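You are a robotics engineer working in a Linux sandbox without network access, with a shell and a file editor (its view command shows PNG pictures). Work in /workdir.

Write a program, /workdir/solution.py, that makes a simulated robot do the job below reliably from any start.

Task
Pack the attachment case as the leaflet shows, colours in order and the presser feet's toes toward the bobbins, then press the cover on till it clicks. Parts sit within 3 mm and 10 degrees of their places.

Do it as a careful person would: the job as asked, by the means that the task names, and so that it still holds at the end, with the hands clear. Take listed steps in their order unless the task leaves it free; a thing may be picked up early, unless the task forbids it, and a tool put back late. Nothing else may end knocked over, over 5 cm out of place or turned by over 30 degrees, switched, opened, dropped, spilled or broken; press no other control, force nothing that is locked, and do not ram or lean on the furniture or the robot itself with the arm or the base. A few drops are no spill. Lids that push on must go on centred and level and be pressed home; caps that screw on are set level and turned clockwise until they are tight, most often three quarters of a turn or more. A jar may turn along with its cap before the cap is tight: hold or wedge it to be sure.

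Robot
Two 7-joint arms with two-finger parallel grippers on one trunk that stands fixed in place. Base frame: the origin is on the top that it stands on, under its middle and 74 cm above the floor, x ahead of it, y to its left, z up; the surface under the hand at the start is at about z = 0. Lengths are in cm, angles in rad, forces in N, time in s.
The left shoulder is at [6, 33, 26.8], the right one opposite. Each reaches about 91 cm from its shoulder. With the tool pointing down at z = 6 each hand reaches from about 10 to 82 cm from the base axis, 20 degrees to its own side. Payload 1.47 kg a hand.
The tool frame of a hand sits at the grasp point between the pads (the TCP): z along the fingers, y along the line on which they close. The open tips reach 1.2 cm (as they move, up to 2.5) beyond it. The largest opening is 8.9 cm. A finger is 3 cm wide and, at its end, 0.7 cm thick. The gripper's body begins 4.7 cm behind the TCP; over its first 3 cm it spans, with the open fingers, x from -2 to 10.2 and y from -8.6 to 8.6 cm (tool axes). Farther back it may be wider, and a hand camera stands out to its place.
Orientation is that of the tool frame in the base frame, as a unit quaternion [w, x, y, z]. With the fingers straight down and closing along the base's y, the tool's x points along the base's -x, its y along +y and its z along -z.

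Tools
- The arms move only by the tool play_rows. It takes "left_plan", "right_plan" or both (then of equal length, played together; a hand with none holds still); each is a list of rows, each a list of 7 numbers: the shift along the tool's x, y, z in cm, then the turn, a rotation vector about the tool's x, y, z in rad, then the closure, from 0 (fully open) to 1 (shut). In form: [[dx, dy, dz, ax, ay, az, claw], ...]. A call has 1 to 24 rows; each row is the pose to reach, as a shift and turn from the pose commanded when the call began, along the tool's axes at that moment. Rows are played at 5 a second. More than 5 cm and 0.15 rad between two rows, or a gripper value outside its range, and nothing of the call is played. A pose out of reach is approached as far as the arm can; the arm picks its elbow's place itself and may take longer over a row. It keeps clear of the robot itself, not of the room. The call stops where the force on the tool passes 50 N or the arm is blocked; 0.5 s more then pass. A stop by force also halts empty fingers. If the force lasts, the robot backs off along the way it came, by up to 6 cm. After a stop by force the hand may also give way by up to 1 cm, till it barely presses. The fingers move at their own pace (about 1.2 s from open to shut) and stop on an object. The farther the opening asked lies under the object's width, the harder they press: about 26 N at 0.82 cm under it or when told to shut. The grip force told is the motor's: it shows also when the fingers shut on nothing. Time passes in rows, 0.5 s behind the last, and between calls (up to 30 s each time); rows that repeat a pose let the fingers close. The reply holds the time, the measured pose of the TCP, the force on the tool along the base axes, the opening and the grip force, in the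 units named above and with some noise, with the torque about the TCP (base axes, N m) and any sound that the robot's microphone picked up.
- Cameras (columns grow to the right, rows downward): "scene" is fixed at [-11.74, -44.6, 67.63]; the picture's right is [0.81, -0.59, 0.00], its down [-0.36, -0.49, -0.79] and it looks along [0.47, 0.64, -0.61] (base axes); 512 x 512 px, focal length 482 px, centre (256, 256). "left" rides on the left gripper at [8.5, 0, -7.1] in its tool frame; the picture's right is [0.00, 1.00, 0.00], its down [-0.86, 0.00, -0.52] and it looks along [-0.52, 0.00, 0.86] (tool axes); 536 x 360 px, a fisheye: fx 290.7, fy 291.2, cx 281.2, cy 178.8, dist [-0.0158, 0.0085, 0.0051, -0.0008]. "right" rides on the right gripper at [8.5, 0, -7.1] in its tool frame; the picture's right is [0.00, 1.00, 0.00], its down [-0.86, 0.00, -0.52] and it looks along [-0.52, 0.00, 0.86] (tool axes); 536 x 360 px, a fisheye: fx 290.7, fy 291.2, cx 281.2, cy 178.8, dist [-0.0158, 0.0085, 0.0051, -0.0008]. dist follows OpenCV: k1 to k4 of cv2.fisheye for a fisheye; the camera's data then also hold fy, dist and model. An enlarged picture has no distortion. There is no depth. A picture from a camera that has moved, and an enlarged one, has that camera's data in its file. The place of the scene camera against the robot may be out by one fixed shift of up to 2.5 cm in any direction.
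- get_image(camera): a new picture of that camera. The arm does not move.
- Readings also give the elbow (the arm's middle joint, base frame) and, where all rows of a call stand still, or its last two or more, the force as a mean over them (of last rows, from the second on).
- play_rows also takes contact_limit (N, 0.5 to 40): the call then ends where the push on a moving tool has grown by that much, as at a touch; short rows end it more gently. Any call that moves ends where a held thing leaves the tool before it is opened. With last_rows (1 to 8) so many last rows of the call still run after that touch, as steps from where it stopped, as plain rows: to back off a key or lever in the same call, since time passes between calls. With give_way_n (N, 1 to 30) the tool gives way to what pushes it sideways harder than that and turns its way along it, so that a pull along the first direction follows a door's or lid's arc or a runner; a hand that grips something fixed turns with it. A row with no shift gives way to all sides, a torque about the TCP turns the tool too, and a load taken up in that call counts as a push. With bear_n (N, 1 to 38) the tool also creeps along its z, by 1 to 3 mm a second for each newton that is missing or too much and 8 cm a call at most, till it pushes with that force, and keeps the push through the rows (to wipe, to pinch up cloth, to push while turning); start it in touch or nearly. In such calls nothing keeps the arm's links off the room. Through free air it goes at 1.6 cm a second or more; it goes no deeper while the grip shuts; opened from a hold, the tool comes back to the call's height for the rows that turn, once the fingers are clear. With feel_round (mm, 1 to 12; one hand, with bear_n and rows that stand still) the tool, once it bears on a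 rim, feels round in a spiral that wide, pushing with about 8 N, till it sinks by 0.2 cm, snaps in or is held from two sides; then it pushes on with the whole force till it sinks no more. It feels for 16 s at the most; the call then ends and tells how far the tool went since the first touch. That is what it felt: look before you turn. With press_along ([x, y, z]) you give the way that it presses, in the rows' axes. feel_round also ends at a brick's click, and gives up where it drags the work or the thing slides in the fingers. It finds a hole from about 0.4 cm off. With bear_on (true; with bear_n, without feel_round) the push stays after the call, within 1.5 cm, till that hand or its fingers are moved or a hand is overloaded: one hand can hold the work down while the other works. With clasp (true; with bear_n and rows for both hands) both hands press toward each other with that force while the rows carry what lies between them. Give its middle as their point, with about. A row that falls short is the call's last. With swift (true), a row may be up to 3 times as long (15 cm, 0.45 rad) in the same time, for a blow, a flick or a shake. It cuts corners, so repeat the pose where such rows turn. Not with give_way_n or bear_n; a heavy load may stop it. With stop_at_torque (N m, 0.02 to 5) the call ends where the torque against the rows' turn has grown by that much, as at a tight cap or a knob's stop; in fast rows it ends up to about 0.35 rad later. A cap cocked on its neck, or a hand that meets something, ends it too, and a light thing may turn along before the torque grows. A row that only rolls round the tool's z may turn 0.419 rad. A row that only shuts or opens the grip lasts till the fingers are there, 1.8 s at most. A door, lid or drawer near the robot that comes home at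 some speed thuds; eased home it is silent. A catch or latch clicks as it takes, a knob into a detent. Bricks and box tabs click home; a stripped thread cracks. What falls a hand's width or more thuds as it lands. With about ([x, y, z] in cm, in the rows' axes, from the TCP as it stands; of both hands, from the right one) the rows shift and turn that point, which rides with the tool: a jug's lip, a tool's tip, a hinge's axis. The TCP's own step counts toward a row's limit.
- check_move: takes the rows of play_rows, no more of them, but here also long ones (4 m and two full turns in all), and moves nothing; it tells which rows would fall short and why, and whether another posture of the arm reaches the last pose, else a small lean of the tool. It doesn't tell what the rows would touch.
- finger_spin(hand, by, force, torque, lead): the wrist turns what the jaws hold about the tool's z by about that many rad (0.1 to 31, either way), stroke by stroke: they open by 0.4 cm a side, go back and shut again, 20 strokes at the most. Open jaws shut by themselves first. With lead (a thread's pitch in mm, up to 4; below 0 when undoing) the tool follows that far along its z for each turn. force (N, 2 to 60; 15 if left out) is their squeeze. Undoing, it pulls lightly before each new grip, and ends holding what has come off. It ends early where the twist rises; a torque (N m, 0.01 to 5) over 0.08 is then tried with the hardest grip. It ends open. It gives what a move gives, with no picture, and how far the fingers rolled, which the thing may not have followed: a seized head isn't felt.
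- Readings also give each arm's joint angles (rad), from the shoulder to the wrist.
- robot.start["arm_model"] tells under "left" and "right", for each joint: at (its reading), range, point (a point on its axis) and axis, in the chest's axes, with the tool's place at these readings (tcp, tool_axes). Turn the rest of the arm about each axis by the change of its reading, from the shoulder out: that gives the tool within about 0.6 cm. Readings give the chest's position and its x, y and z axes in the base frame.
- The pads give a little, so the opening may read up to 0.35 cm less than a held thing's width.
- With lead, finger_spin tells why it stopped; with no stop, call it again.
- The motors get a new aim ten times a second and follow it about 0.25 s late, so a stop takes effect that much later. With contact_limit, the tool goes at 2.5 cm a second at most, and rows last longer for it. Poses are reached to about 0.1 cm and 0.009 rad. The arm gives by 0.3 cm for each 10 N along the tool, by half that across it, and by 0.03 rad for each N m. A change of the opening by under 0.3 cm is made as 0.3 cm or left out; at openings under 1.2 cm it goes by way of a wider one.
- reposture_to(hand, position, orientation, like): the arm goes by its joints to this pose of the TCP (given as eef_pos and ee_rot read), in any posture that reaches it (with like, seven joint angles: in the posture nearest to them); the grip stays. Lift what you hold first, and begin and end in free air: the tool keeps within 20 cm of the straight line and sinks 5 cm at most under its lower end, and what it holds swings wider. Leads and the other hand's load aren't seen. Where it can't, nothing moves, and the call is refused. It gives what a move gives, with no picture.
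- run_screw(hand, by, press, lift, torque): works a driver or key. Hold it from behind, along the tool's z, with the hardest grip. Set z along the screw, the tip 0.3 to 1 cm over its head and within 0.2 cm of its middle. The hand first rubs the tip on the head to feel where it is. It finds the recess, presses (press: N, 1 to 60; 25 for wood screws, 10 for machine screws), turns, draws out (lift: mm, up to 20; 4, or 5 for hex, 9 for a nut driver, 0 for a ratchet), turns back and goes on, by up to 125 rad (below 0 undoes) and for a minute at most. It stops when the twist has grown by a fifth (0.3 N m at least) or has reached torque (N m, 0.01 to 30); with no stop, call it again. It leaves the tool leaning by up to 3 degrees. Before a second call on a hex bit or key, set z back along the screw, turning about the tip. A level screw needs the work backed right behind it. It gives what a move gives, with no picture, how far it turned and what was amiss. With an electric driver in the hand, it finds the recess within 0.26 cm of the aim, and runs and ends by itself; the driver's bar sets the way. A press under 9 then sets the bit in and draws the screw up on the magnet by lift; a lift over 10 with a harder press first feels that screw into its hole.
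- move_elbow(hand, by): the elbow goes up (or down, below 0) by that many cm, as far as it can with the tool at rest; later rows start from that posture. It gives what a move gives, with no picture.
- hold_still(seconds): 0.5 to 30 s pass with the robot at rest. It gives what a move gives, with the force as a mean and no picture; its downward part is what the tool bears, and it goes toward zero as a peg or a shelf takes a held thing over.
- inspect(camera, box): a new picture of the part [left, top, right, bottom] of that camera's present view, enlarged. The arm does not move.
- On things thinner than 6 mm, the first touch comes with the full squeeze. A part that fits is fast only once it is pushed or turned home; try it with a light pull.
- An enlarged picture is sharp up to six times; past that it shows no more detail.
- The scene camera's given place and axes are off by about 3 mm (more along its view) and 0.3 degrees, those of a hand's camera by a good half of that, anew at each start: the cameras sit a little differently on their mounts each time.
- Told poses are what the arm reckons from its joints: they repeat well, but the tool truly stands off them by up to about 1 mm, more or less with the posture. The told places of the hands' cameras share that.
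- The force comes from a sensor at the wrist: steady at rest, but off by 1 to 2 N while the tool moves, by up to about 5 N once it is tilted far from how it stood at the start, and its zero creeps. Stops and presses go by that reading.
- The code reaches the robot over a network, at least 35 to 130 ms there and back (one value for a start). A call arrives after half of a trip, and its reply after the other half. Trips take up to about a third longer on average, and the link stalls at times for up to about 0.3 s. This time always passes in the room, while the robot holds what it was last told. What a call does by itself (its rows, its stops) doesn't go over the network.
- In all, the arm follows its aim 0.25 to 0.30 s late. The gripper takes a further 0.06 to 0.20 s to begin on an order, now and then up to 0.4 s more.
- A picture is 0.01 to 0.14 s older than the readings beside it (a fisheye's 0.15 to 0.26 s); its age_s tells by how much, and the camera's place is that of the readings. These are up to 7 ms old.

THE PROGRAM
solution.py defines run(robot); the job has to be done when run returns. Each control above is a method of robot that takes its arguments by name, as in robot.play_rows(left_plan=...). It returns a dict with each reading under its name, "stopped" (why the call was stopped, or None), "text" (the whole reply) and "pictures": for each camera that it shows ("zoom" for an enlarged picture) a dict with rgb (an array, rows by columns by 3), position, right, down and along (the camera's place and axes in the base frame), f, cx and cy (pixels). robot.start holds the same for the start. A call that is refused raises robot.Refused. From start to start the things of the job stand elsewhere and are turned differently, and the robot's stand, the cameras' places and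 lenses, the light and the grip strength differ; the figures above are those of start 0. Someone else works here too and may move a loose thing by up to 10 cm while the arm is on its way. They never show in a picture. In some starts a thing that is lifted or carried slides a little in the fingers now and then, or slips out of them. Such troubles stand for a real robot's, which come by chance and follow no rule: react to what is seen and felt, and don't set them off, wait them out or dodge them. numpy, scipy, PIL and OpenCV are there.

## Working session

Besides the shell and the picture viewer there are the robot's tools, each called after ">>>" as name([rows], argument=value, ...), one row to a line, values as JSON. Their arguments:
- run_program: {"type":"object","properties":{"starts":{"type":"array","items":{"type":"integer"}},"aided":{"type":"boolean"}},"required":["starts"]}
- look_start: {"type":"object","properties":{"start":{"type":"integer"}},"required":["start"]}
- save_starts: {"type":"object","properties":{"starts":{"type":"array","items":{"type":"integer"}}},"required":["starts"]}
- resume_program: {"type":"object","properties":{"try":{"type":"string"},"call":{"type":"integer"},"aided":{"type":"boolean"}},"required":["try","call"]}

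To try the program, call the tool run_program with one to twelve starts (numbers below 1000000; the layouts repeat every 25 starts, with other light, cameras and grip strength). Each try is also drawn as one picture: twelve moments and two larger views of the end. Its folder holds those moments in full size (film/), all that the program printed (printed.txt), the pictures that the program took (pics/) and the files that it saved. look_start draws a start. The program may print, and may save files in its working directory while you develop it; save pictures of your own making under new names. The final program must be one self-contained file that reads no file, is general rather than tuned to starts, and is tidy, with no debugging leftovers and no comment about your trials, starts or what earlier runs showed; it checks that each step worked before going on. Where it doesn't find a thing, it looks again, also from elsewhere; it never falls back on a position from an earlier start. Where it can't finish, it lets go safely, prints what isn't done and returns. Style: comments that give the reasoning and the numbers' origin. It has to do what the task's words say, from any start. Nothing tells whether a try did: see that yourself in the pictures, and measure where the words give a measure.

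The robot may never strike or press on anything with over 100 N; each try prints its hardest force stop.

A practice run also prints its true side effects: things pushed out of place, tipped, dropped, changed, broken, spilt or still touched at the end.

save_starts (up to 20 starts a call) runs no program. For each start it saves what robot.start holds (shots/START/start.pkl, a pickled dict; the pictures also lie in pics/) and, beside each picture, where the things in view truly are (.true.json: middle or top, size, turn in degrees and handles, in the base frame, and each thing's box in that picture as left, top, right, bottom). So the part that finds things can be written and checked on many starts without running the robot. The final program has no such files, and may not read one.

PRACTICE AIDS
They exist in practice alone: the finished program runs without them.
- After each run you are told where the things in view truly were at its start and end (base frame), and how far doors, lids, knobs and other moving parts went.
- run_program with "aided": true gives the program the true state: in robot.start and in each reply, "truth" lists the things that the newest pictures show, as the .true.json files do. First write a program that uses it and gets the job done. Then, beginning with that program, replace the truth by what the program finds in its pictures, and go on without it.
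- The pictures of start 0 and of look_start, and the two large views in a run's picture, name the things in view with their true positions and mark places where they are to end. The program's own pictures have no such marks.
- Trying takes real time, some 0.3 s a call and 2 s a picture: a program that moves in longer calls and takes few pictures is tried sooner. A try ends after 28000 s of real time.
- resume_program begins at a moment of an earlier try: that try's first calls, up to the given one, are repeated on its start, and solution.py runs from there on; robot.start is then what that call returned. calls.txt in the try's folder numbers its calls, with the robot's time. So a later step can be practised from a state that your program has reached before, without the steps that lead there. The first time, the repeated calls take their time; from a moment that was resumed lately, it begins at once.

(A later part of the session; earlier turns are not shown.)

```bash
cd /workdir && cat src/f_find.py
```

```text
# ----------------------------------------------------------------------------
# Finding things in a picture
# ----------------------------------------------------------------------------

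def tints(rgb):
    """Greenness, blueness and brightness as logarithms, so that shade changes only the last."""
    r, g, b = np.moveaxis(np.log(np.asarray(rgb, np.float32) + 3), -1, 0)
    return np.stack([g - (r + b) / 2, b - r, (r + g + b) / 3], -1)


def blurred(image, cm):
    return cv2.GaussianBlur(image.astype(np.float32), (0, 0), cm / CELL)


def peaks(points, strength, least):
    """The points of a map's peaks that are 2.5 cm apart or more, the strongest first."""
    top = (strength == cv2.dilate(strength, disc(2.5))) & (strength > least)
    return list(points[top][np.argsort(-strength[top])])


def silhouette(shape, T, view, grow=0.0):
    """The pixels that a posed shape covers, grown by so many cm."""
    mask = np.zeros(view.image.shape[:2], np.uint8)
    for corners in shape.corners():
        cv2.fillConvexPoly(mask, cv2.convexHull(np.rint(view.pixels(apply(T, corners))).astype(np.int32)), 1)
    if grow:
        return cv2.distanceTransform(1 - mask, cv2.DIST_L2, 3) <= grow * view.scale_at(T[:3, 3])
    return mask > 0


class Chart:
    """A picture laid out on the grid, as if all it shows were at height z."""

    def __init__(self, view, z=0.0):
        self.view, self.points = view, cell_points(z)
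        self.uv, ray = view.pixels(self.points).astype(np.float32), self.points - view.eye
        # Beyond 63 degrees from the vertical, things hide each other and smear out.
        self.seen = view.inside(self.uv, 3) & (norm(ray[..., :2]) < -2 * ray[..., 2])
        self.seen[self.seen] = view.sees(self.points[self.seen])
        self.tint = tints(self.laid_out(view.smooth))
        # The table is the greenest of the large surfaces: 0.06 greener than wall and paper, whatever the
        # colour cast. What is dark is too grainy to tell, and only green parts pass 0.18.
        soft = blurred(self.tint, 0.6)
        lit = np.vstack([soft[self.seen & (soft[..., 2] > 3.5) & (soft[..., 0] < 0.18)], (0.1, 0, 4.5)])
        self.green = np.median(lit[lit[:, 0] > np.percentile(lit[:, 0], 95) - 0.03], 0)
        self.table = self.seen & (norm((soft - self.green) / (0.04, 0.09, 0.7)) < 1)

    def laid_out(self, image):
        return cv2.remap(image.astype(np.float32), self.uv, None, cv2.INTER_LINEAR)

    @cached_property
    def oddness(self):
        """How unlike the bare table round it each cell is (1 is clearly so), and how much of that there is."""
        bare = opened(self.table, 1.0)
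        for _ in range(2):
            weight = blurred(bare, 2.0)
            around = blurred(self.tint * bare[..., None], 2.0) / (weight[..., None] + 1e-6)
            # These spreads are some three times the grain's and the soft shadows'.
            odd = norm((self.tint - around) / (0.05, 0.08, 0.17))
            bare &= odd < 1
        return odd, weight

    def empty_at(self, point):
        near = norm(self.points[..., :2] - point[:2]) < 1.2
        return (self.table & (self.oddness[0] < 0.7))[near].all()

    def specks(self, known):
        """Where something of a part's size lies on the table, other than the known (shape, pose) pairs."""
        odd, weight = self.oddness
        foreign = cv2.morphologyEx(((odd > 1) | (weight < 0.02) | ~self.seen).astype(np.uint8), cv2.MORPH_CLOSE, disc(0.5))
        # What holds a disc of 6 cm is too large for a part.
        explained = cv2.dilate(opened(foreign, 3.0).astype(np.uint8), disc(0.5)) > 0
        for shape, T in known:
            explained |= self.laid_out(silhouette(shape, T, self.view, 0.6)) > 0.5
        strength = blurred(np.clip(odd - 0.6, 0, 1.5) * ~explained * self.seen, 0.7)
        return [point for point in peaks(self.points, strength, 0.3) if weight[cell_of(point)] > 0.15]

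    def main_table(self):
        """The points of the largest stretch of bare table."""
        _, labels = cv2.connectedComponents(opened(self.table, 2.0).astype(np.uint8))
        sizes = np.bincount(labels[labels > 0], minlength=2)
        return self.points[labels == sizes[1:].argmax() + 1]


def match(evidence, weights, size, yaws):
    """Score and pose at which a pattern of weights(x, y) suits a map best; a full match scores 1."""
    n = round(size / CELL)
    x, y = np.mgrid[-n:n + 1, -n:n + 1] * CELL
    found = []
    for yaw in yaws:
        c, s = np.cos(yaw), np.sin(yaw)
        pattern = weights(c * x + s * y, c * y - s * x).astype(np.float32)
        score = cv2.filter2D(evidence.astype(np.float32), -1, pattern / abs(pattern).sum(), borderType=cv2.BORDER_CONSTANT)
        i, j = np.unravel_index(score.argmax(), CELLS)
        found.append((score[i, j], upright(*CORNER + np.array([i, j]) * CELL, 0, yaw)))
    return max(found, key=first)


def within(x, y, width, length):
    return (abs(x) < width / 2) & (abs(y) < length / 2)


def spot_case(view, parts):
    """Score and rough pose of the case: dark foam on lighter table, broken by its pockets."""
    def weights(x, y):
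        local = np.dstack([x, y, np.full_like(x, 1.8)])
        pockets = np.any([p.shape.distance(apply(inverse(p.seat), local)) < 0 for p in parts if not p.on_peg], 0)
        return 2.0 * within(x, y, 21, 14.6) - within(x, y, 24, 17.6) - 2.0 * pockets

    chart = Chart(view, FOAM_TOP)
    dark = np.clip((chart.green[2] - 0.35 - chart.tint[..., 2]) / 0.2, -1, 1) * chart.seen
    return match(dark, weights, 15, np.arange(72) * PI / 36)


def spot_cover(view):
    """Score and rough pose of the cover: a bar 0.6 bluer than the table, amid a shell 0.1 bluer."""
    def weights(x, y):
        return 6.0 * within(x, y, 7, 1.6) - (within(x, y, 12, 9) & ~within(x, y, 9, 4))

    chart = Chart(view, 6.5)
    _, blue, bright = np.moveaxis(blurred(chart.tint - chart.green, 0.3), -1, 0)
    evidence = 1.0 * (blue > 0.3) - ((abs(blue - 0.11) < 0.07) & (bright > -0.4))
    return match(evidence * chart.seen, weights, 8, np.arange(24) * PI / 24)


def spot_leaflet(charts, where):
    """Score and pose of the leaflet, from the line on which its face meets the table."""
    def weights(x, y):
        return (1.0 * within(x, y - 1.25, 42, 2) - within(x, y + 1.25, 42, 2)
                - 4.0 * within(abs(x) - 23, y - 1.25, 3, 2))

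    paper = [c.seen & ~c.table & (c.tint[..., 2] > c.green[2] - 0.25) for c in charts]
    evidence = sum(1.0 * p - c.table for p, c in zip(paper, charts)) / np.maximum(sum(c.seen for c in charts), 1)
    score, T = match(evidence * where, weights, 26, np.arange(144) * PI / 72)
    for reach in (1.5, 0.6):
        T = fit(leaflet_shape(), T, [chart.view for chart in charts], (0.5, 0.3, 0.01, 1e-4, 1e-4, 0.01), reach)
    return score, T


def strays(view, case, parts):
    """Where something lies on the case that is neither foam, pocket, peg nor a packed part."""
    def slab(part, z, more):
        kind, _, _, a, b, _, _ = part.shape.solids[0]
        shape = Shape(1)
        shape.solids.append((kind, 0, 0, a + more, b + more, z, z))
        return silhouette(shape, case @ part.seat, view)

    top, peg = Shape(1), Shape(1)
    top.box(0, 0, 19.2, 12.8, FOAM_TOP, FOAM_TOP)
    peg.cone(0, 0, 0.45, 0.45, 0, 1.1)
    foam, depth = silhouette(top, case, view), FOAM_TOP - POCKET_FLOOR
    floors, free = np.zeros_like(foam), np.ones_like(foam)
    for part in parts:
        if part.packed:
            free &= ~silhouette(part.shape, case @ part.seat, view, 0.25)
        if part.on_peg:
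            foam &= ~silhouette(peg, case @ part.seat, view)
        else:
            foam &= ~slab(part, depth, 0.25)
            floors |= slab(part, 0, -0.1) & slab(part, depth, -0.1)
    tint, odd = tints(view.smooth), np.zeros(foam.shape, np.float32)
    # The spreads are three times the grain's, which is coarser on the dark foam.
    for region, spread in ((foam & free, (0.1, 0.2, 0.45)), (floors & free, (0.08, 0.14, 0.5))):
        if region.any():
            odd[region] = np.clip(norm((tint[region] - np.median(tint[region], 0)) / spread) - 0.7, 0, 1)
    chart = Chart(view, FOAM_TOP + 0.6)
    odd = chart.laid_out(cv2.GaussianBlur(odd, (0, 0), 0.6 * view.scale_at(case[:3, 3])))
    return peaks(chart.points, odd * chart.seen, 0.15)


def hued(view, hue):
    """The pixels within 28 degrees of a hue; for None, those of bare metal or black."""
    h, saturation, value = cv2.split(cv2.cvtColor(view.smooth / 255, cv2.COLOR_RGB2HSV))
    # Table and metal stay under 0.2 of saturation, the coloured parts over 0.3; black is too grainy to tell.
    coloured = (saturation > 0.25) & (value > 0.12)
    return ~coloured if hue is None else coloured & (abs((h - hue + 180) % 360 - 180) < 28)


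def merit(part, T, view):
    """How well a picture shows a part at T: the support of its edges, if it has the right colour."""
    covered = silhouette(part.shape, T, view)
    share = hued(view, part.hue)[covered].mean() if covered.any() else 0
    return support(part.shape, T, view) * min(1, share / (0.85 if part.hue is None else 0.15)) ** 2


def lettering_suits(part, T, view):
    """Whether a pack shows letters on its top and on no other long face; its edges don't tell the faces apart."""
    for face in (EZ, -EZ, EY, -EY):
        line = apply(T, part.middle + face * np.ptp(part.shape.bounds, axis=0) / 2 + np.linspace(-1.7, 1.7, 70)[:, None] * EX)
        seen = view.sees(line)
        if (T[:3, :3] @ face) @ unit(view.eye - line[35]) > 0.3 and seen.sum() > 30:
            rgb = view.sample(view.pixels(line)[None])[0]
            white = gaussian_filter1d(rgb.min(1) / (rgb.max(1) + 10), 0.7)
            # Along a face's middle the whiteness ripples by 0.08 or more with letters, by about 0.01 without.
            if (abs(white - gaussian_filter1d(white, 6))[seen].mean() > 0.035) != (face[2] > 0):
                return False
    return True


def joint_merit(part, T, views):
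    """The mean merit in several pictures; each may be 0.5 mm off, as the told poses are."""
    def in_view(view):
        own = fit(part.shape, T, [view], [0.04] * 3 + [1e-3] * 3, 0.06)
        return merit(part, own, view) * (0.6 if part.lettered and not lettering_suits(part, own, view) else 1)

    return np.mean([in_view(view) for view in views])


def locate(part, view, rough, span):
    """Merit and pose of a part that rests as at rough, but up to span away and, if it stands, turned any way."""
    def spun(T, yaws):
        return [turned(T, apply(T, part.middle), yaw * EZ) for yaw in yaws]

    stands = lean_of(rough) < 0.06
    coarse = np.arange(0, max(part.alike, 0.1) - 0.01, PI / 12) if stands else [0]
    fine = np.linspace(-0.15, 0.15, 7) if part.alike or not stands else [0]
    found = []
    for _, T in scan(part.shape, spun(rough, coarse), view, span, 0.14)[:3]:
        T = scan(part.shape, spun(T, fine), view, 0.25, 0.05)[0][1]
        T = fit(part.shape, T, [view], (0.1, 0.1, 0.02, 0.002, 0.002, max(fine) + 0.002), 0.06, pose(apply(T, part.middle)))
        found.append((merit(part, T, view), T))
    return max(found, key=first)


@lru_cache(maxsize=None)
def stances(part, propped):
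    """The ways a part can lie on a level top: on the faces of its hull or, propped on something, any way up."""
    hull = ConvexHull(part.shape.hull)
    a, b, c = np.moveaxis(hull.points[hull.simplices], 1, 0)
    downs = hull.equations[np.argsort(-norm(np.cross(b - a, c - a))), :3]
    if propped:
        # Steps of the golden angle spread 60 directions evenly over the sphere.
        z, angle = np.linspace(-0.98, 0.98, 60), 2.4 * np.arange(60)
        downs = np.vstack([downs, np.c_[np.sqrt(1 - z * z) * np.cos(angle), np.sqrt(1 - z * z) * np.sin(angle), z]])
    if part.round:
        downs = np.c_[norm(downs[:, :2]), 0 * downs[:, 0], -abs(downs[:, 2]) if part.on_peg else downs[:, 2]]
    elif part.alike == PI:
        downs = downs * np.where(downs[:, :1] + 0.3 * downs[:, 1:2] < 0, (-1, -1, 1), 1)
    kept = []
    for down in downs:
        if all(down @ other < np.cos(0.25) for other in kept):
            kept.append(down)
    turns = [unit(np.cross(down, -EZ) + 1e-9 * EY) * np.arccos(np.clip(-down[2], -1, 1)) for down in kept]
    poses = [pose(turn=turn) @ pose(-part.middle) for turn in turns]
    return [shifted(T, -part.shape.lowest(T) * EZ) for T in poses]


def tumbled(part, views, near, floor, propped=False):
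    """Merit and pose of a part that lies any way up on a floor of about that height, within 1.5 cm of near."""
    found = []
    for view in views:
        guesses = [scan(part.shape, [upright(*near[:2], floor, yaw) @ stance for yaw in np.arange(24) * PI / 12], view, 1.5, 0.16)[:2]
                   for stance in stances(part, propped)]
        for _, T in sorted(sum(guesses, []), key=first, reverse=True)[:12]:
            sight = unit(apply(T, part.middle) - view.eye)
            # One picture leaves the distance open, and with it the floor's height; a second one tells it.
            for other in (other for other in views if other is not view):
                T = scan(part.shape, [T], other, 1.8, 0.1, [sight])[0][1]
            spread = (0.15, 0.15, 0.15 if len(views) > 1 else 0.05, 0.12, 0.12, 0.15)
            for reach in (0.2, 0.08):
                T = fit(part.shape, T, views, spread, reach, pose(apply(T, part.middle)))
            # It can't be in the table or in another thing; of the case's foam, the pockets take 0.35 cm away.
            corners = apply(T, part.shape.hull)
            if min([corners[:, 2].min()] + [distances(body, corners).min() for body in view.screens[1:]]) > -0.5:
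                found.append((np.mean([support(part.shape, T, v) for v in views]), T))
    best = sorted(found, key=first, reverse=True)[:12]
    return max(((joint_merit(part, T, views), T) for _, T in best), key=first, default=(0.0, pose(near)))


def fallen_cover(cover, views, near):
    """Support and pose of a cover that lies on other things, up to 6 cm from near and 5 cm above the table.

    Its handle is found first, since a tilt hardly changes its look; the far rim then tells the tilt.
    """
    def in_all(T):
        return np.mean([support(cover.shape, T, view) for view in views])

    handle, found = handle_shape(), []
    poses = [upright(*near[:2], z, yaw) for z in (0.5, 2.5, 4.5) for yaw in np.arange(32) * PI / 32]
    for view, other in (views, views[::-1]):
        for _, T in scan(handle, poses, view, 6, 0.2)[:5]:
            T = scan(handle, [T], other, 3, 0.12, [unit(apply(T, cover.pinch) - view.eye)])[0][1]
            T = fit(handle, T, views, (0.3, 0.3, 0.3, 0.05, 0.15, 0.1), 0.4, T @ pose(cover.pinch))
            tilts = [T @ pose(cover.pinch, (a, b, 0)) @ pose(-cover.pinch)
                     for a in np.linspace(-0.4, 0.4, 11) for b in (-0.12, -0.06, 0, 0.06, 0.12)]
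            for _, T in scan(cover.shape, tilts, view, 0.4, 0.2)[:2]:
                T = fit(cover.shape, T, views, (0.2, 0.2, 0.2, 0.05, 0.05, 0.05), 0.4, T @ pose(cover.pinch))
                found.append((in_all(T), T))
    return max(found, key=first)


def refine(shape, rough, view, span, turn):
    """Support and pose of a large flat thing that is within span (cm) and turn (rad) of rough."""
    poses = [rough @ pose(turn=angle * EZ) for angle in np.linspace(-turn, turn, 2 * round(turn / 0.03) + 1)]
    fits = [fit(shape, T, [view], (0.5, 0.5, 0.4, 0.01, 0.01, 0.03), 0.25)
            for T in [rough] + [T for _, T in scan(shape, poses, view, span, 0.15)[:2]]]
    return max(((support(shape, T, view), T) for T in fits), key=first)
```

```bash
cd /workdir && cat src/g_scout.py
```

```text
# ----------------------------------------------------------------------------
# Keeping track of where everything is
# ----------------------------------------------------------------------------

SURE, LIKELY = 0.6, 0.36  # merits: wrong shapes stay under the first, and few right ones under the second
NEARBY = 72  # the job's parts lie within this of the case; the winder's own bobbins, 80 cm off and more, don't


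def solve_mount(sights):
    """The mount and the case's pose that suit all (tool pose, case in the camera's frame) pairs."""
    def errors(x):
        # Spreads: the mount's as described, the table's height, and one sight's scatter.
        terms = [x[:3] / 0.4, x[3:6] / 0.004, x[8:9] / 0.05]
        for tool, seen in sights:
            off = inverse(upright(*x[6:])) @ tool @ MOUNT @ pose(x[:3], x[3:6]) @ seen
            terms += [off[:3, 3] / 0.025, turn_of(off) / 0.0025]
        return np.concatenate(terms)

    case = sights[-1][0] @ MOUNT @ sights[-1][1]
    x = least_squares(errors, [0] * 6 + [*case[:2, 3], 0, yaw_of(case)], loss="soft_l1").x
    log("mount", len(sights), x, errors(x)[7:].reshape(-1, 6).std(0))  # DBG
    return MOUNT @ pose(x[:3], x[3:6]), upright(*x[6:])


class Scout:
    def __init__(self, arms):
        self.arms = arms
        self.parts, self.cover = job_parts(), job_cover()
        self.case = job_case(self.parts)
        self.room = Room(arms, [self.case, self.cover, *self.parts])
        self.untouched = True  # until then all parts stand as they were laid out

    def missing(self, least=SURE):
        return [thing for thing in self.room.things if thing.merit < least]

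    def on_case(self, point, margin=0.0):
        return self.case.T is not None and within(*apply(inverse(self.case.T), point)[:2], 21 + 2 * margin, 14.6 + 2 * margin)

    def covered(self):
        """Whether the cover lies on the case, or may have fallen there; a cover's edge on its base lifts it by 0.5 cm."""
        if self.cover.T is not None:
            return self.cover.T[2, 3] > 0.3 and self.on_case(self.cover.place, 13)
        return self.cover.last_seen is not None and self.on_case(self.cover.last_seen, 13)

    def seat_for(self, part, like):
        return part.aligned(self.case.T @ part.seat, like)

    def off_seat(self, part, T):
        """How far the farthest corner of a part at T is from its place."""
        return norm(apply(T, part.body.hull) - apply(self.seat_for(part, T), part.body.hull)).max()

    def screened(self, view, part, point):
        """The view, knowing what hides a part at a point. The cover hides nothing."""
        near = [t for t in (self.case, *self.parts) if t is not part and t.T is not None and t.body.distance(apply(inverse(t.T), point)) < 6]
        view.screens[1:] = [(thing.body, thing.T) for thing in near]
        return view

    # --- places to look from

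    def activate(self, arm):
        """Readies an arm for close work."""
        self.room.park(self.room.other(arm))
        arm.parked = False
        if not arm.calibrated and self.case.T is not None:
            self.calibrate(arm)

    def visit(self, lookouts):
        """Goes to one after another of those (arm, pose) pairs that it can reach, and yields the arm."""
        for arm, T in lookouts:
            # The other arm is sent aside only if that would open a way.
            if self.room.posture(arm, T) is not None and (self.room.other(arm).parked or self.room.way_to(arm, T, alone=True)):
                self.activate(arm)
                if self.room.travel(arm, T):
                    yield arm

    def by_turn(self):
        return sorted(self.arms, key=lambda arm: arm.parked)

    def around(self, point, distance):
        """Lookouts on a point from several sides: 25 degrees off the vertical or, by a wall, more aslant and farther off."""
        for (tilts, far), arm in product((((0.1, 0.5), 1), ((-0.2, 0.85), 1), ((0.1, -0.3, 0.95), 1.5)), self.by_turn()):
            for tilt, twist in product(tilts, (1.0, -1.0, 2.4, -2.4, 0, 2.85, -2.85)):
                T = arm.aimed(point, twist, tilt, far * distance)
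                if self.room.in_sight(point + 0.5 * EZ, apply(T, MOUNT[:3, 3])):
                    yield arm, T

    def overview(self):
        """With a tilt of 0.3 a picture from up high spans about 1 m by 60 cm; three turns fill the circle."""
        return [(arm, hand_pose((x, arm.side * y, HIGH), yaw, 0.3)) for x, y in ((34, 23), (44, 4), (24, 8), (50, 24), (32, 46))
                for arm in self.arms[::-1] for yaw in (PI, PI / 2, -PI / 2)]

    # --- looking for what is missing

    def survey(self):
        """The first look round, with both hands up high: it finds the walls, the leaflet and the things."""
        # The first two looks only turn the wrists, since the walls are not known yet.
        lookouts = [(arm, hand_pose((*arm.T[:2, 3], HIGH), PI, 0.2)) for arm in self.arms] + self.overview()
        charts, zoomed = [], []
        # Four looks at the least, so that walls and clutter are seen from both sides.
        while len(charts) < 4 or self.missing(SURE if len(charts) < 7 else LIKELY) or (len(charts) < 8 and not self.room.leaflet):
            reached = next((i for i, (arm, T) in enumerate(lookouts) if self.room.travel(arm, T, TALL + 3)), None)
            if reached is None:
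                break
            charts.append(self.take_in(lookouts.pop(reached)[0], zoomed))
            if 4 <= len(charts) <= 8 and self.case.T is not None:
                # It stands by the case. Walls are as pale as paper, and the winder has a leaflet too.
                points = charts[0].points
                score, T = spot_leaflet(charts, (self.room.within_walls(points) > 0) & (norm(points - self.case.place) < 45))
                self.room.leaflet = [(leaflet_body(), T)] if score > 0.65 else []
                log("leaflet", score, T[:2, 3], np.degrees(yaw_of(T)))  # DBG
        for thing in self.missing(LIKELY):
            thing.lose()
        log("survey", len(charts), self.room.low, self.room.high, *["\n   %s %.2f %s" % (t.name, t.merit, None if t.T is None else (t.T[:3, 3].round(2), round(np.degrees(yaw_of(t.T))))) for t in self.room.things])  # DBG
        for thing in self.room.things:
            thing.merit = float(thing.T is not None)
        # Seen from above at a slant, a known thing hides up to 7 cm of table round it.
        self.room.bare |= heights_of(self.room.fixed() + self.room.loose(), 7) > 0
        self.room.mark_clutter()
        self.untouched = False

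    def search(self, thing):
        """Looks for a thing round where it was last, then everywhere; returns whether it was found."""
        if thing is self.cover and self.covered() and self.study_cover():
            return True
        near = [] if thing.last_seen is None else self.around(thing.last_seen * (1, 1, 0), 30)
        rest = [lookout for arm in self.by_turn() for lookout in self.overview() if lookout[0] is arm]
        zoomed = []
        for lookouts, most in ((near, 4), (rest, None)):
            for arm in islice(self.visit(lookouts), most):
                self.look_round(arm, zoomed)
                if thing.T is not None:
                    return True
        return False

    def look_round(self, arm, zoomed):
        """Takes in a picture, and has a close look at each part that turned up in it."""
        self.take_in(arm, zoomed)
        self.room.mark_clutter()
        for part in self.missing():
            if part.T is not None:
                self.study(part)

    def take_in(self, arm, zoomed):
        """Finds what is missing in one picture, with an enlarged one of each find; returns its chart."""
        tag("survey")  # DBG
        view = arm.look()
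        table, chart = Chart(view), Chart(view, 0.8)
        self.room.take_in(table)
        for part in self.parts:
            if part.T is not None and not self.untouched and not part.packed and chart.empty_at(part.place):
                log("gone", part.name)  # DBG
                part.lose()
        specks = self.look_at_case(arm, view)
        self.look_at_cover(arm, view)
        known = [thing for thing in self.room.things if thing not in self.missing()]
        specks = chart.specks([(thing.body, thing.T) for thing in known]) + specks
        for speck in specks if self.case.T is not None else ():
            wanted = [part for part in self.missing() if part in self.parts]
            if (wanted and norm(speck - self.case.place) < NEARBY and self.room.in_sight(speck, view.eye)
                    and sum(norm(speck - point) < 2.5 for point in zoomed) < 3):
                zoomed.append(speck)
                self.identify(arm, speck, wanted)
        return table

    def identify(self, arm, speck, wanted):
        """Tells which part a speck is. Parts that are known to be elsewhere compete too: they look much alike."""
        tag(("speck", speck))  # DBG
        view = self.screened(arm.zoom(speck, 4.5), None, speck) if not self.untouched else arm.zoom(speck, 4.5)
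        floor = FOAM_TOP * self.on_case(speck)
        near = norm(np.indices(view.image.shape[1::-1]).T - view.pixels(speck)) < 1.5 * view.scale_at(speck)
        # Of two parts with one name, the one that is less sure gets the find.
        kinds = {part.name: part for part in sorted(self.parts, key=lambda p: p.merit, reverse=True)}.values()
        kinds = [part for part in kinds if hued(view, part.hue)[near].mean() > 0.06]
        finds = [(*locate(part, view, upright(*speck[:2], floor), 2.0), part) for part in kinds]
        if not self.untouched:
            finds += [(*tumbled(part, [view], speck, floor), part) for part in kinds if part in wanted]
        log("speck", speck, *["%s %.2f" % (f[2].name, f[0]) for f in finds])  # DBG
        score, T, part = max(finds, key=first, default=(0, None, None))
        if part not in wanted:
            return
        # Any grey corner fits bare metal fairly well, so a weak fit counts only for a colour or where it is expected.
        expected = self.untouched or part.hue is not None or (part.last_seen is not None and norm(speck - part.last_seen) < 20)
        if score < (LIKELY / 2 if expected else SURE - 0.05):
            return
        rivals = [p for p in self.parts if p.T is not None and norm(p.place - apply(T, part.middle)) < (2 if self.untouched else 0.8)]
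        if score > max(p.merit for p in [part, *rivals]):
            for rival in rivals:
                rival.lose()
            # Once parts may have tumbled, one picture from afar is not enough to be sure.
            part.T, part.merit = T, score if self.untouched else score * SURE

    def study(self, part):
        """Two close looks from different sides tell how a part lies, and whether that is in its seat."""
        near, floor = part.place, FOAM_TOP * self.on_case(part.place)
        tag(("study", part.name, part.T))  # DBG
        views = [self.screened(arm.zoom(near, 4), part, near) for arm in islice(self.visit(self.around(near, 21)), 2)]
        # With no lookout in reach, the find from afar has to do.
        score, T = tumbled(part, views, near, floor) if views else (part.merit / SURE, part.T)
        part.lose()
        if views and score < 0.7:
            # With so many more poses to choose from, some fit better by chance; hence the handicap.
            propped = tumbled(part, views, near, floor, True)
            score, T = propped if propped[0] > score + 0.08 else (score, T)
        if part.on_peg and T[2, 2] < 0:
            T = turned(T, apply(T, part.middle), PI * T[:3, 0])
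        log("study", part.name, len(views), "%.2f" % score, "at", apply(T, part.middle), "lean %.2f" % lean_of(T), "lowest %.2f" % part.shape.lowest(T))  # DBG
        if floor and views and self.in_seat(part, views, score):
            return
        if score > (0.45 if len(views) > 1 else SURE):
            if abs(part.shape.lowest(T)) < 0.25:
                level = upright(*apply(T, part.middle)[:2], part.middle[2], yaw_of(T)) @ pose(-part.middle)
                T = level if lean_of(T) < 0.12 else shifted(T, -part.shape.lowest(T) * EZ)
            part.T, part.merit = T, 1.0

    def in_seat(self, part, views, least=0.6):
        """Whether the pictures show a part in its seat, with at least that merit; if so, it counts as packed."""
        seat = self.case.T @ part.seat
        # It may lie within its pocket's play, or be tipped and ride on the rim; the freer fit has to be clearly better.
        fits = [(0.08, fit(part.shape, seat, views, (0.06, 0.06, 0.02, 0.005, 0.005, 0.03), 0.1)),
                (0, fit(part.shape, seat, views, (0.2, 0.2, 0.2, 0.1, 0.1, 0.15), 0.2))]
        score, T = max(((bonus + joint_merit(part, T, views), T) for bonus, T in fits), key=first)
        off = self.off_seat(part, T)
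        log("in seat", part.name, views[0].n, "%.2f %.2f" % (score, off))  # DBG
        # The task allows 3 mm; on the rim, a corner is 3.5 mm up.
        if score < max(least, 0.55) or off > 0.27:
            return False
        part.T, part.merit, part.packed = seat, 1.0, True
        return True

    def see_again(self, arm, part):
        """A close look just before the grip: the part's exact pose, or None if it is not there."""
        if part is self.cover:
            return self.fit_cover(arm, part.T)
        tag(("pick", part.name, part.T))  # DBG
        view = self.screened(arm.zoom(part.place, 4), part, part.place)
        score, T = locate(part, view, part.T, 1.5)
        log("pick fit", view.n, "%.2f" % score, (T - part.T)[:3, 3], round(wrap(yaw_of(T) - yaw_of(part.T)), 2))  # DBG
        rivals = [p for p in self.parts if p.hue == part.hue and p.name != part.name and part.standing and score < 0.7]
        if score < 0.4 or any(locate(rival, view, part.T, 1.5)[0] > score for rival in rivals):
            return None
        return part.aligned(T, part.T) if part.standing else T

    # --- the case and the cover

    def set_case(self, T):
        self.case.T, self.case.merit = T, 1.0
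        for thing in self.room.things:
            if thing.packed:
                thing.T = T @ thing.seat

    def fit_case(self, view, rough, least=0.4, covered=False):
        """Whether a picture shows the case within about 1 cm of rough; if so, its pose is made exact."""
        if not covered:
            view.screens += [(part.body, rough @ part.seat) for part in self.parts if part.packed]
        shape = contents_shape(self.parts) if covered else case_shape(self.parts)
        score, T = refine(shape, upright(*rough[:2, 3], 0, yaw_of(rough)), view, 1.2, 0.06)
        log("case fit", view.n, "%.2f" % score, T[:3, 3], turn_of(T @ pose(turn=PI / 2 * EZ)))  # DBG
        if score > least:
            self.set_case(T)
        return score > least

    def find_case(self, arm, view):
        """Whether the case shows anywhere in a whole picture."""
        score, rough = spot_case(view, self.parts)
        log("spot case", score, rough[:2, 3])  # DBG
        # With parts in their seats its two ends look alike from afar.
        return score > 0.3 and any(self.fit_case(arm.zoom(rough[:3, 3], 14), T, 0.55) for T in (rough, rough @ pose(turn=PI * EZ)))

    def look_at_case(self, arm, view):
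        """Makes sure of the case's place if it is in the picture; returns where strays lie on it."""
        if self.case.T is None:
            self.find_case(arm, view)
        if self.case.T is None or self.untouched or self.covered():
            return []
        if view.sees(apply(self.case.T, self.case.body.hull)).mean() < 0.95:
            return []
        tag("case")  # DBG
        close = arm.zoom(self.case.place, 13)
        if self.fit_case(close, self.case.T):
            return strays(close, self.case.T, self.parts)
        if not self.find_case(arm, view):
            self.case.lose()
        return []

    def fit_cover(self, arm, rough):
        """The cover's exact pose if it is within about 1 cm of rough, else None."""
        tag("cover")  # DBG
        score, T = refine(self.cover.shape, rough, arm.zoom(apply(rough, 5 * EZ), 14), 1.2, 0.12)
        log("cover fit", "%.2f" % score, T[:3, 3], turn_of(T))  # DBG
        return T if score > 0.5 else None

    def look_at_cover(self, arm, view):
        """Finds the cover if it stands on the table; from afar its height is less sure than the table's."""
        if self.cover.T is None:
            score, rough = spot_cover(view)
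            T = self.fit_cover(arm, rough) if score > 0.5 else None
            if T is not None:
                self.cover.T, self.cover.merit = upright(*T[:2, 3], 0, yaw_of(T)), 1.0

    def study_cover(self):
        """Whether two looks show how the cover lies round where it was last."""
        near = self.cover.last_seen * (1, 1, 0) + 7 * EZ
        tag(("study cover", near))  # DBG
        views = [arm.zoom(near, 17) for arm in islice(self.visit(self.around(near, 30)), 2)]
        score, T = fallen_cover(self.cover, views, near) if len(views) == 2 else (0, None)
        log("study cover", [v.n for v in views], "%.2f" % score, T is not None and (T[:3, 3], T[:3, 2], yaw_of(T)))  # DBG
        if score > 0.5:
            self.cover.T, self.cover.merit = T, 1.0
        return score > 0.5

    def calibrate(self, arm):
        """Finds how the camera sits on its mount: seen from all round, the case must stay in one place."""
        tag("cal")  # DBG
        sights, way = [], -np.sign(arm.twist(arm.T))
        for twist, tilt, distance in ((-2.2, 0.5, 26), (-1.1, 0.1, 22), (0, 0.5, 20), (1.1, 0.1, 28), (2.2, 0.4, 23)):
            # A case that is far off or very near is in reach only with another tilt.
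            poses = (arm.aimed(self.case.place, way * twist, t, distance) for t in (tilt, -0.15, 0.9))
            if any(self.room.posture(arm, T) is not None and self.room.travel(arm, T) for T in poses):
                view = arm.zoom(self.case.place, 13)
                if not self.fit_case(view, self.case.T):
                    self.case.lose()
                    raise Mishap("the case is not where it was")
                sights.append((arm.T, inverse(view.camera) @ self.case.T))
        arm.calibrated = True
        if len(sights) >= 2:
            arm.mount, T = solve_mount(sights)
            self.set_case(T)

    def review(self):
        """Makes sure that all parts are still in their seats; one that two looks don't show there is studied."""
        doubtful = list(self.parts)
        tag("review")  # DBG
        for arm in islice(self.visit(self.around(self.case.place, 23)), 2):
            view = arm.zoom(self.case.place, 13)
            if not self.fit_case(view, self.case.T):
                self.case.lose()
                raise Mishap("the case is not where it was")
            doubtful = [part for part in doubtful if not self.in_seat(part, [self.screened(view, part, part.place)])]
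            if not doubtful:
                break
        for part in doubtful:
            self.study(part)
```

```bash
cd /workdir && cat src/h_plan.py
```

```text
# ----------------------------------------------------------------------------
# Choosing an arm, a grip and a way
# ----------------------------------------------------------------------------

SPARES = (1.4, 0.7)  # by how much the jaws are wider than a part when they take it; the second in tight places
LOOSE = 0.6  # and when they let go of it in its seat
HOVER = 4.5  # the hand looks from this far back before it takes something
TILTS = (-0.5, 0.95)  # beyond these the camera, or the wrist, comes within 2 cm of the fingertips' level
LOW = 2.0  # things are carried this high over the table: clear of the case, yet with little to fall

# tool: the tool's pose in the part's frame. put: the hand's tilt when it sets the part down.
Grip = namedtuple("Grip", "cost tool width put spare", defaults=SPARES[:1])
Plan = namedtuple("Plan", "arm part grip goal")


def seat_grips(part):
    """The upright grips with which a standing part goes into its seat, each in a list of its own."""
    for rank, (direction, width) in enumerate(part.holds):
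        for yaw in np.arange(12) * PI / 6 if direction is None else (direction - PI / 2, direction + PI / 2):
            yield [Grip(3 * rank, hand_pose(part.pinch, yaw) @ pose((-part.shown, 0, -tip_reach(width))), width, 0.0)]


def closing_lines(part):
    """The directions, square to a part's faces and not far from level, in which the jaws can close on it."""
    x, y, z = part.T[:3, :3].T
    if not part.round:
        lines = [x, y, z]
    elif abs(z[2]) > 0.95:
        lines = [np.cos(angle) * x + np.sin(angle) * y for angle in np.arange(6) * PI / 6]
    else:
        lines = [unit(np.cross(z, EZ)), z]
    # Of three square directions, one is always within 0.62 rad of level.
    return [sign * line for line in lines if abs(line[2]) < np.sin(0.62) for sign in (1, -1)]


def pinched(points):
    """Width, middle and size (in cells of 2.5 mm) of the patch on which the jaws would hold; None if they wouldn't.

    The points are a part's, in the tool's axes from between the fingertips.
    """
    inside = np.minimum(1.5 - abs(points[:, 0]), -points[:, 2])
    swept, held = points[inside > -0.1], points[inside > 0.15]
    if not len(held):
        return None
    # The widest place has to lie well within the pads and on both sides alike, or the part is squeezed out.
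    low, high = swept[:, 1].min(), swept[:, 1].max()
    sides = [{*map(tuple, np.rint(held[abs(held[:, 1] - y) < 0.04, ::2] / 0.25))} for y in (low, high)]
    size = len(sides[0] & sides[1])
    return (high - low, (low + high) / 2, size) if size >= 3 and 0.7 < high - low < OPEN - SPARES[0] else None


def table_grips(part):
    """Grips with which a part, however it lies, can be set down elsewhere and as near upright as may be.

    For each way of turning the hand they come as a list. The wrist tips the part about the
    line on which the jaws close; from near upright it then drops onto its base by itself.
    """
    skin = apply(part.T, part.body.skin(0.12))
    heights = {part.body.lowest(part.T) + z for z in (0.2, 0.6, 1.2, part.pinch[2])}
    fingers = gripper_shape(2.0)
    for line, tilt in product(closing_lines(part), (0, 0.45, 0.9, TILTS[0])):
        R = upright(0, 0, 0, np.arctan2(-line[0], line[1])) @ pose(turn=np.arcsin(line[2]) * EX) @ pose(turn=(PI + tilt) * EY)
        ups = [sign * R[:3, :3].T @ part.T[:3, 2] for sign in ((1, -1) if part.on_peg else (1,))]
        puts = [np.clip(np.arctan2(up[0], -up[2]), *TILTS) for up in ups]
        askew, put = min((np.arccos(np.clip(up @ (np.sin(t), 0, -np.cos(t)), -1, 1)), t) for up, t in zip(ups, puts))
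        corner = fingers.lowest(R @ pose((0, 0, -tip_reach(2.0))))
        grips = []
        for height, aside in product(heights, np.arange(-2, 2.1, 0.5)):
            tips = shifted(R, part.place * (1, 1, 0) + aside * unit(np.cross(line, EZ)) + (height - corner) * EZ)
            if patch := pinched(apply(inverse(tips), skin)):
                width, middle, size = patch
                tool = inverse(part.T) @ tips @ pose((0, middle, -tip_reach(width)))
                grip = Grip(0, tool, width, put)
                fall = part.body.lowest(put_down(part, grip, np.zeros(3), 0))
                if gripper_shape(width + SPARES[0]).lowest(part.T @ tool) > 0.1:
                    grips.append(grip._replace(cost=8 * askew + 2 * abs(tilt) + 8 * abs(line[2]) + 3 * fall + 12 / size + 0.3 * abs(aside)))
        yield grips


def put_down(part, grip, place, yaw):
    """The part's pose over a place when it, or a fingertip, just touches the table."""
    tool = hand_pose((0, 0, 0), yaw, grip.put)
    T = tool @ inverse(grip.tool)
    lowest = min(part.body.lowest(T), gripper_shape(grip.width).lowest(tool))
    return shifted(T, place - apply(T, part.middle) * (1, 1, 0) - lowest * EZ)


def load_points(part, grip):
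    """Points on the hand and what it holds, in the tool frame."""
    return np.vstack([hand_points(round(grip.width, 1), 1.0), apply(inverse(grip.tool), part.body.skin(0.8))])


def lifted(tool):
    """Where a carry starts and ends: 1.2 cm up, and farther back if the hand leans to get under something."""
    return shifted(backed(tool, 3 * (PI - lean_of(tool))), 1.2 * EZ)


class Planner:
    def __init__(self, scout):
        self.scout, self.room = scout, scout.room

    def crowding(self, tool, gap, but):
        """A cost for little room round the hand on its way in; infinite under 1.2 mm."""
        points = hand_points(round(gap, 1), 0.4)
        free = self.room.clearances(np.vstack([apply(backed(tool, cm), points) for cm in (0, HOVER / 2, HOVER)]), but)
        return np.inf if free.min() < 0.12 else 6 * (np.maximum(1.2 - free, 0) ** 2).sum()

    @staticmethod
    def strain(arm, tool):
        """A cost for a wrist near its stop and an arm near its limits, 17 and 71 cm from shoulder to wrist."""
        twist, reach = abs(arm.twist(tool)), norm(apply(tool, -24.7 * EZ) - arm.shoulder)
        if twist > 2.9 or not 17 < reach < 71:
            return np.inf
        return 4 * max(twist - 2, 0) ** 2 + 0.3 * max(26 - reach, reach - 60, 0)

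    def takes(self, part, grip_lists, beside):
        """(cost, arm, grip, joint angles) for the best grip of each list that there is room for, the best first."""
        takes = []
        for grips in grip_lists:
            best = Grip(np.inf, None, 0, 0)
            for grip in sorted((g._replace(cost=g.cost + 3 * i, spare=spare) for g in grips for i, spare in enumerate(SPARES)), key=first):
                if grip.cost < best.cost:
                    cost = grip.cost + self.crowding(part.T @ grip.tool, grip.width + grip.spare, [part, *beside])
                    best = min(best, grip._replace(cost=cost), key=first)
            for arm in self.room.arms if best.cost < np.inf else ():
                take = part.T @ best.tool
                # A grip that has failed at this place is tried again only after the others.
                failures = sum(norm((T - take)[:3, 3]) < 2 and norm(turn_of(inverse(T) @ take)) < 0.4 for T in part.failed)
                cost = best.cost + self.strain(arm, take) + 0.3 * abs(arm.twist(take) - arm.twist(arm.T)) + 2 * arm.parked + 5 * failures
                if cost < np.inf and (joints := self.room.posture(arm, take)) is not None:
                    takes.append((cost, arm, best, joints))
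        return sorted(takes, key=first)

    def gives(self, arm, part, grip, goals):
        """(cost, plan) for each of the (cost, goal) pairs at which the arm can let go."""
        for cost, goal in goals:
            give = goal @ grip.tool
            cost += self.strain(arm, give) + 0.5 * abs(arm.twist(give) - arm.twist(part.T @ grip.tool))
            if cost < np.inf and self.room.posture(arm, give) is not None:
                cost += self.crowding(give, grip.width + LOOSE, [part, self.scout.case])
                if cost < np.inf:
                    yield cost, Plan(arm, part, grip, goal)

    def seats(self, part):
        """The (cost, goal) pairs of a part's seat: all turns in which it looks the same."""
        return [(0, self.scout.case.T @ part.seat @ pose(turn=turn * EZ)) for turn in np.arange(0, 6.2, part.alike or PI / 2)]

    def free_places(self, arm, part):
        """Three places on bare table, with the most room round them, from which some arm can bring the part home."""
        def space(taken):
            return CELL * cv2.distanceTransform((~taken).astype(np.uint8), cv2.DIST_L2, 5)

        def reaches(some_arm, points):
            # Between these distances from the shoulder the hand can tilt either way.
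            return abs(norm(points[..., :2] - some_arm.shoulder[:2]) - 44) < 13

        points, heights = cell_points(0), heights_of(self.room.fixed() + self.room.loose([part]), 0)
        room = np.minimum(space((heights > 0) | ~self.room.bare) - norm(part.body.bounds[1][:2]), 7)
        # The hand needs more room by tall things than by parts.
        room = np.minimum(room, np.minimum(space(heights > CLEAR), self.room.within_walls(points)) - 9)
        over_seat = apply(self.scout.case.T @ part.seat, part.pinch + 2 * EZ)
        packers = [a for a in self.room.arms if self.room.posture(a, a.over(over_seat, 0, 0)) is not None]
        worth = room - 0.05 * norm(points - part.place) - 8 * ~np.any([reaches(a, points) for a in packers], 0)
        worth[~reaches(arm, points) | (points[..., 0] < 18) | (room < 1)] = -np.inf
        places = []
        while len(places) < 3 and worth.max() > -np.inf:
            places.append(points[np.unravel_index(worth.argmax(), CELLS)])
            worth[norm(points - places[-1]) < 5] = -np.inf
        return places

    @staticmethod
    def table_goals(arm, part, grip, places):
        return [(rank, put_down(part, grip, place, arm.bearing(pose(place)) + PI + twist))
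                for rank, place in enumerate(places) for twist in (0, 1.0, -1.0, 2.0, -2.0)]

    def over(self, plan):
        """Where the carry ends: a seat is looked at from above what is packed round it."""
        give = plan.goal @ plan.grip.tool
        if not self.scout.on_case(plan.goal[:3, 3]):
            return lifted(give)
        return shifted(give, (5.5 if plan.part is self.scout.cover else 3.0) * EZ)

    def carry(self, plan, take, joints, alone=False):
        """The rows from the take to over the goal, if the arm can also go down there; else None."""
        arm, part, grip, goal = plan
        rows = between(take, lifted(take), 0.7)
        joints = self.room.rollout(arm, joints, rows, alone)
        if joints is None:
            return None
        way = self.room.route(arm, rows[-1], joints, self.over(plan), load_points(part, grip), LOW, [part], alone)
        if way is None or self.room.rollout(arm, way[1], between(way[0][-1], goal @ grip.tool, 3), alone) is None:
            return None
        return rows + way[0]

    def approach(self, plan, joints):
        """The rows to where the hand looks before it takes the part, if all the plan holds and the robot agrees."""
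        arm, part, grip, goal = plan
        # The other arm is sent aside only for a plan that could work.
        if not self.room.other(arm).parked and not self.carry(plan, part.T @ grip.tool, joints, alone=True):
            return None
        self.scout.activate(arm)
        take, points = part.T @ grip.tool, hand_points(round(grip.width + grip.spare, 1), 1.0)
        onward = self.carry(plan, take, joints)
        if onward is None:
            return None
        self.room.rise(arm)
        arm.raise_elbow()
        way = self.room.route(arm, arm.T, arm.joints, backed(take, HOVER), points, CLEAR, [part])
        return way[0] if way and arm.would_follow(way[0], [take], onward, [goal @ grip.tool]) else None

    def choose(self, options):
        """The best of the (cost, plan, joint angles) that holds up, with the rows to its start; or None."""
        failed = []
        for cost, plan, joints in sorted(options, key=first):
            # What failed twice with an arm and a grip is likely their fault.
            if len(failed) < 20 and sum(arm is plan.arm and grip is plan.grip for arm, grip in failed) < 2:
                way = self.approach(plan, joints)
                log("option", plan.arm.name, plan.part.name, "cost %.1f" % cost, "w %.2f" % plan.grip.width, plan.grip.spare, "lean %.2f put %.2f" % (PI - lean_of(plan.part.T @ plan.grip.tool), plan.grip.put), "twists %.2f %.2f" % (plan.arm.twist(plan.part.T @ plan.grip.tool), plan.arm.twist(plan.goal @ plan.grip.tool)), "goal", plan.goal[:3, 3].round(1), way and len(way))  # DBG
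                if way:
                    return plan, way
                failed.append((plan.arm, plan.grip))
        return None

    def to_seat(self, part):
        takes = self.takes(part, seat_grips(part), ()) if part.standing else []
        return self.choose([(cost + more, plan, joints) for cost, arm, grip, joints in takes
                            for more, plan in self.gives(arm, part, grip, self.seats(part))])

    def to_table(self, part):
        places = {arm: self.free_places(arm, part) for arm in self.room.arms}
        # The cover can only be taken by its handle, and the hand follows its tilt.
        takes = self.takes(part, (seat_grips if part is self.scout.cover else table_grips)(part), ())
        return self.choose([(cost + more, plan, joints) for cost, arm, grip, joints in takes[:12]
                            for more, plan in self.gives(arm, part, grip, self.table_goals(arm, part, grip, places[arm]))])

    def in_the_way(self, part):
        """The neighbours without which the part could be taken, the nearest first."""
        if part is self.scout.cover:
            return []
        near = [p for p in self.scout.parts if p is not part and p.T is not None and norm(p.place - part.place) < 7]
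        grips = list(table_grips(part))
        return [p for p in sorted(near, key=lambda p: norm(p.place - part.place)) if self.takes(part, grips, [p])] or near
```

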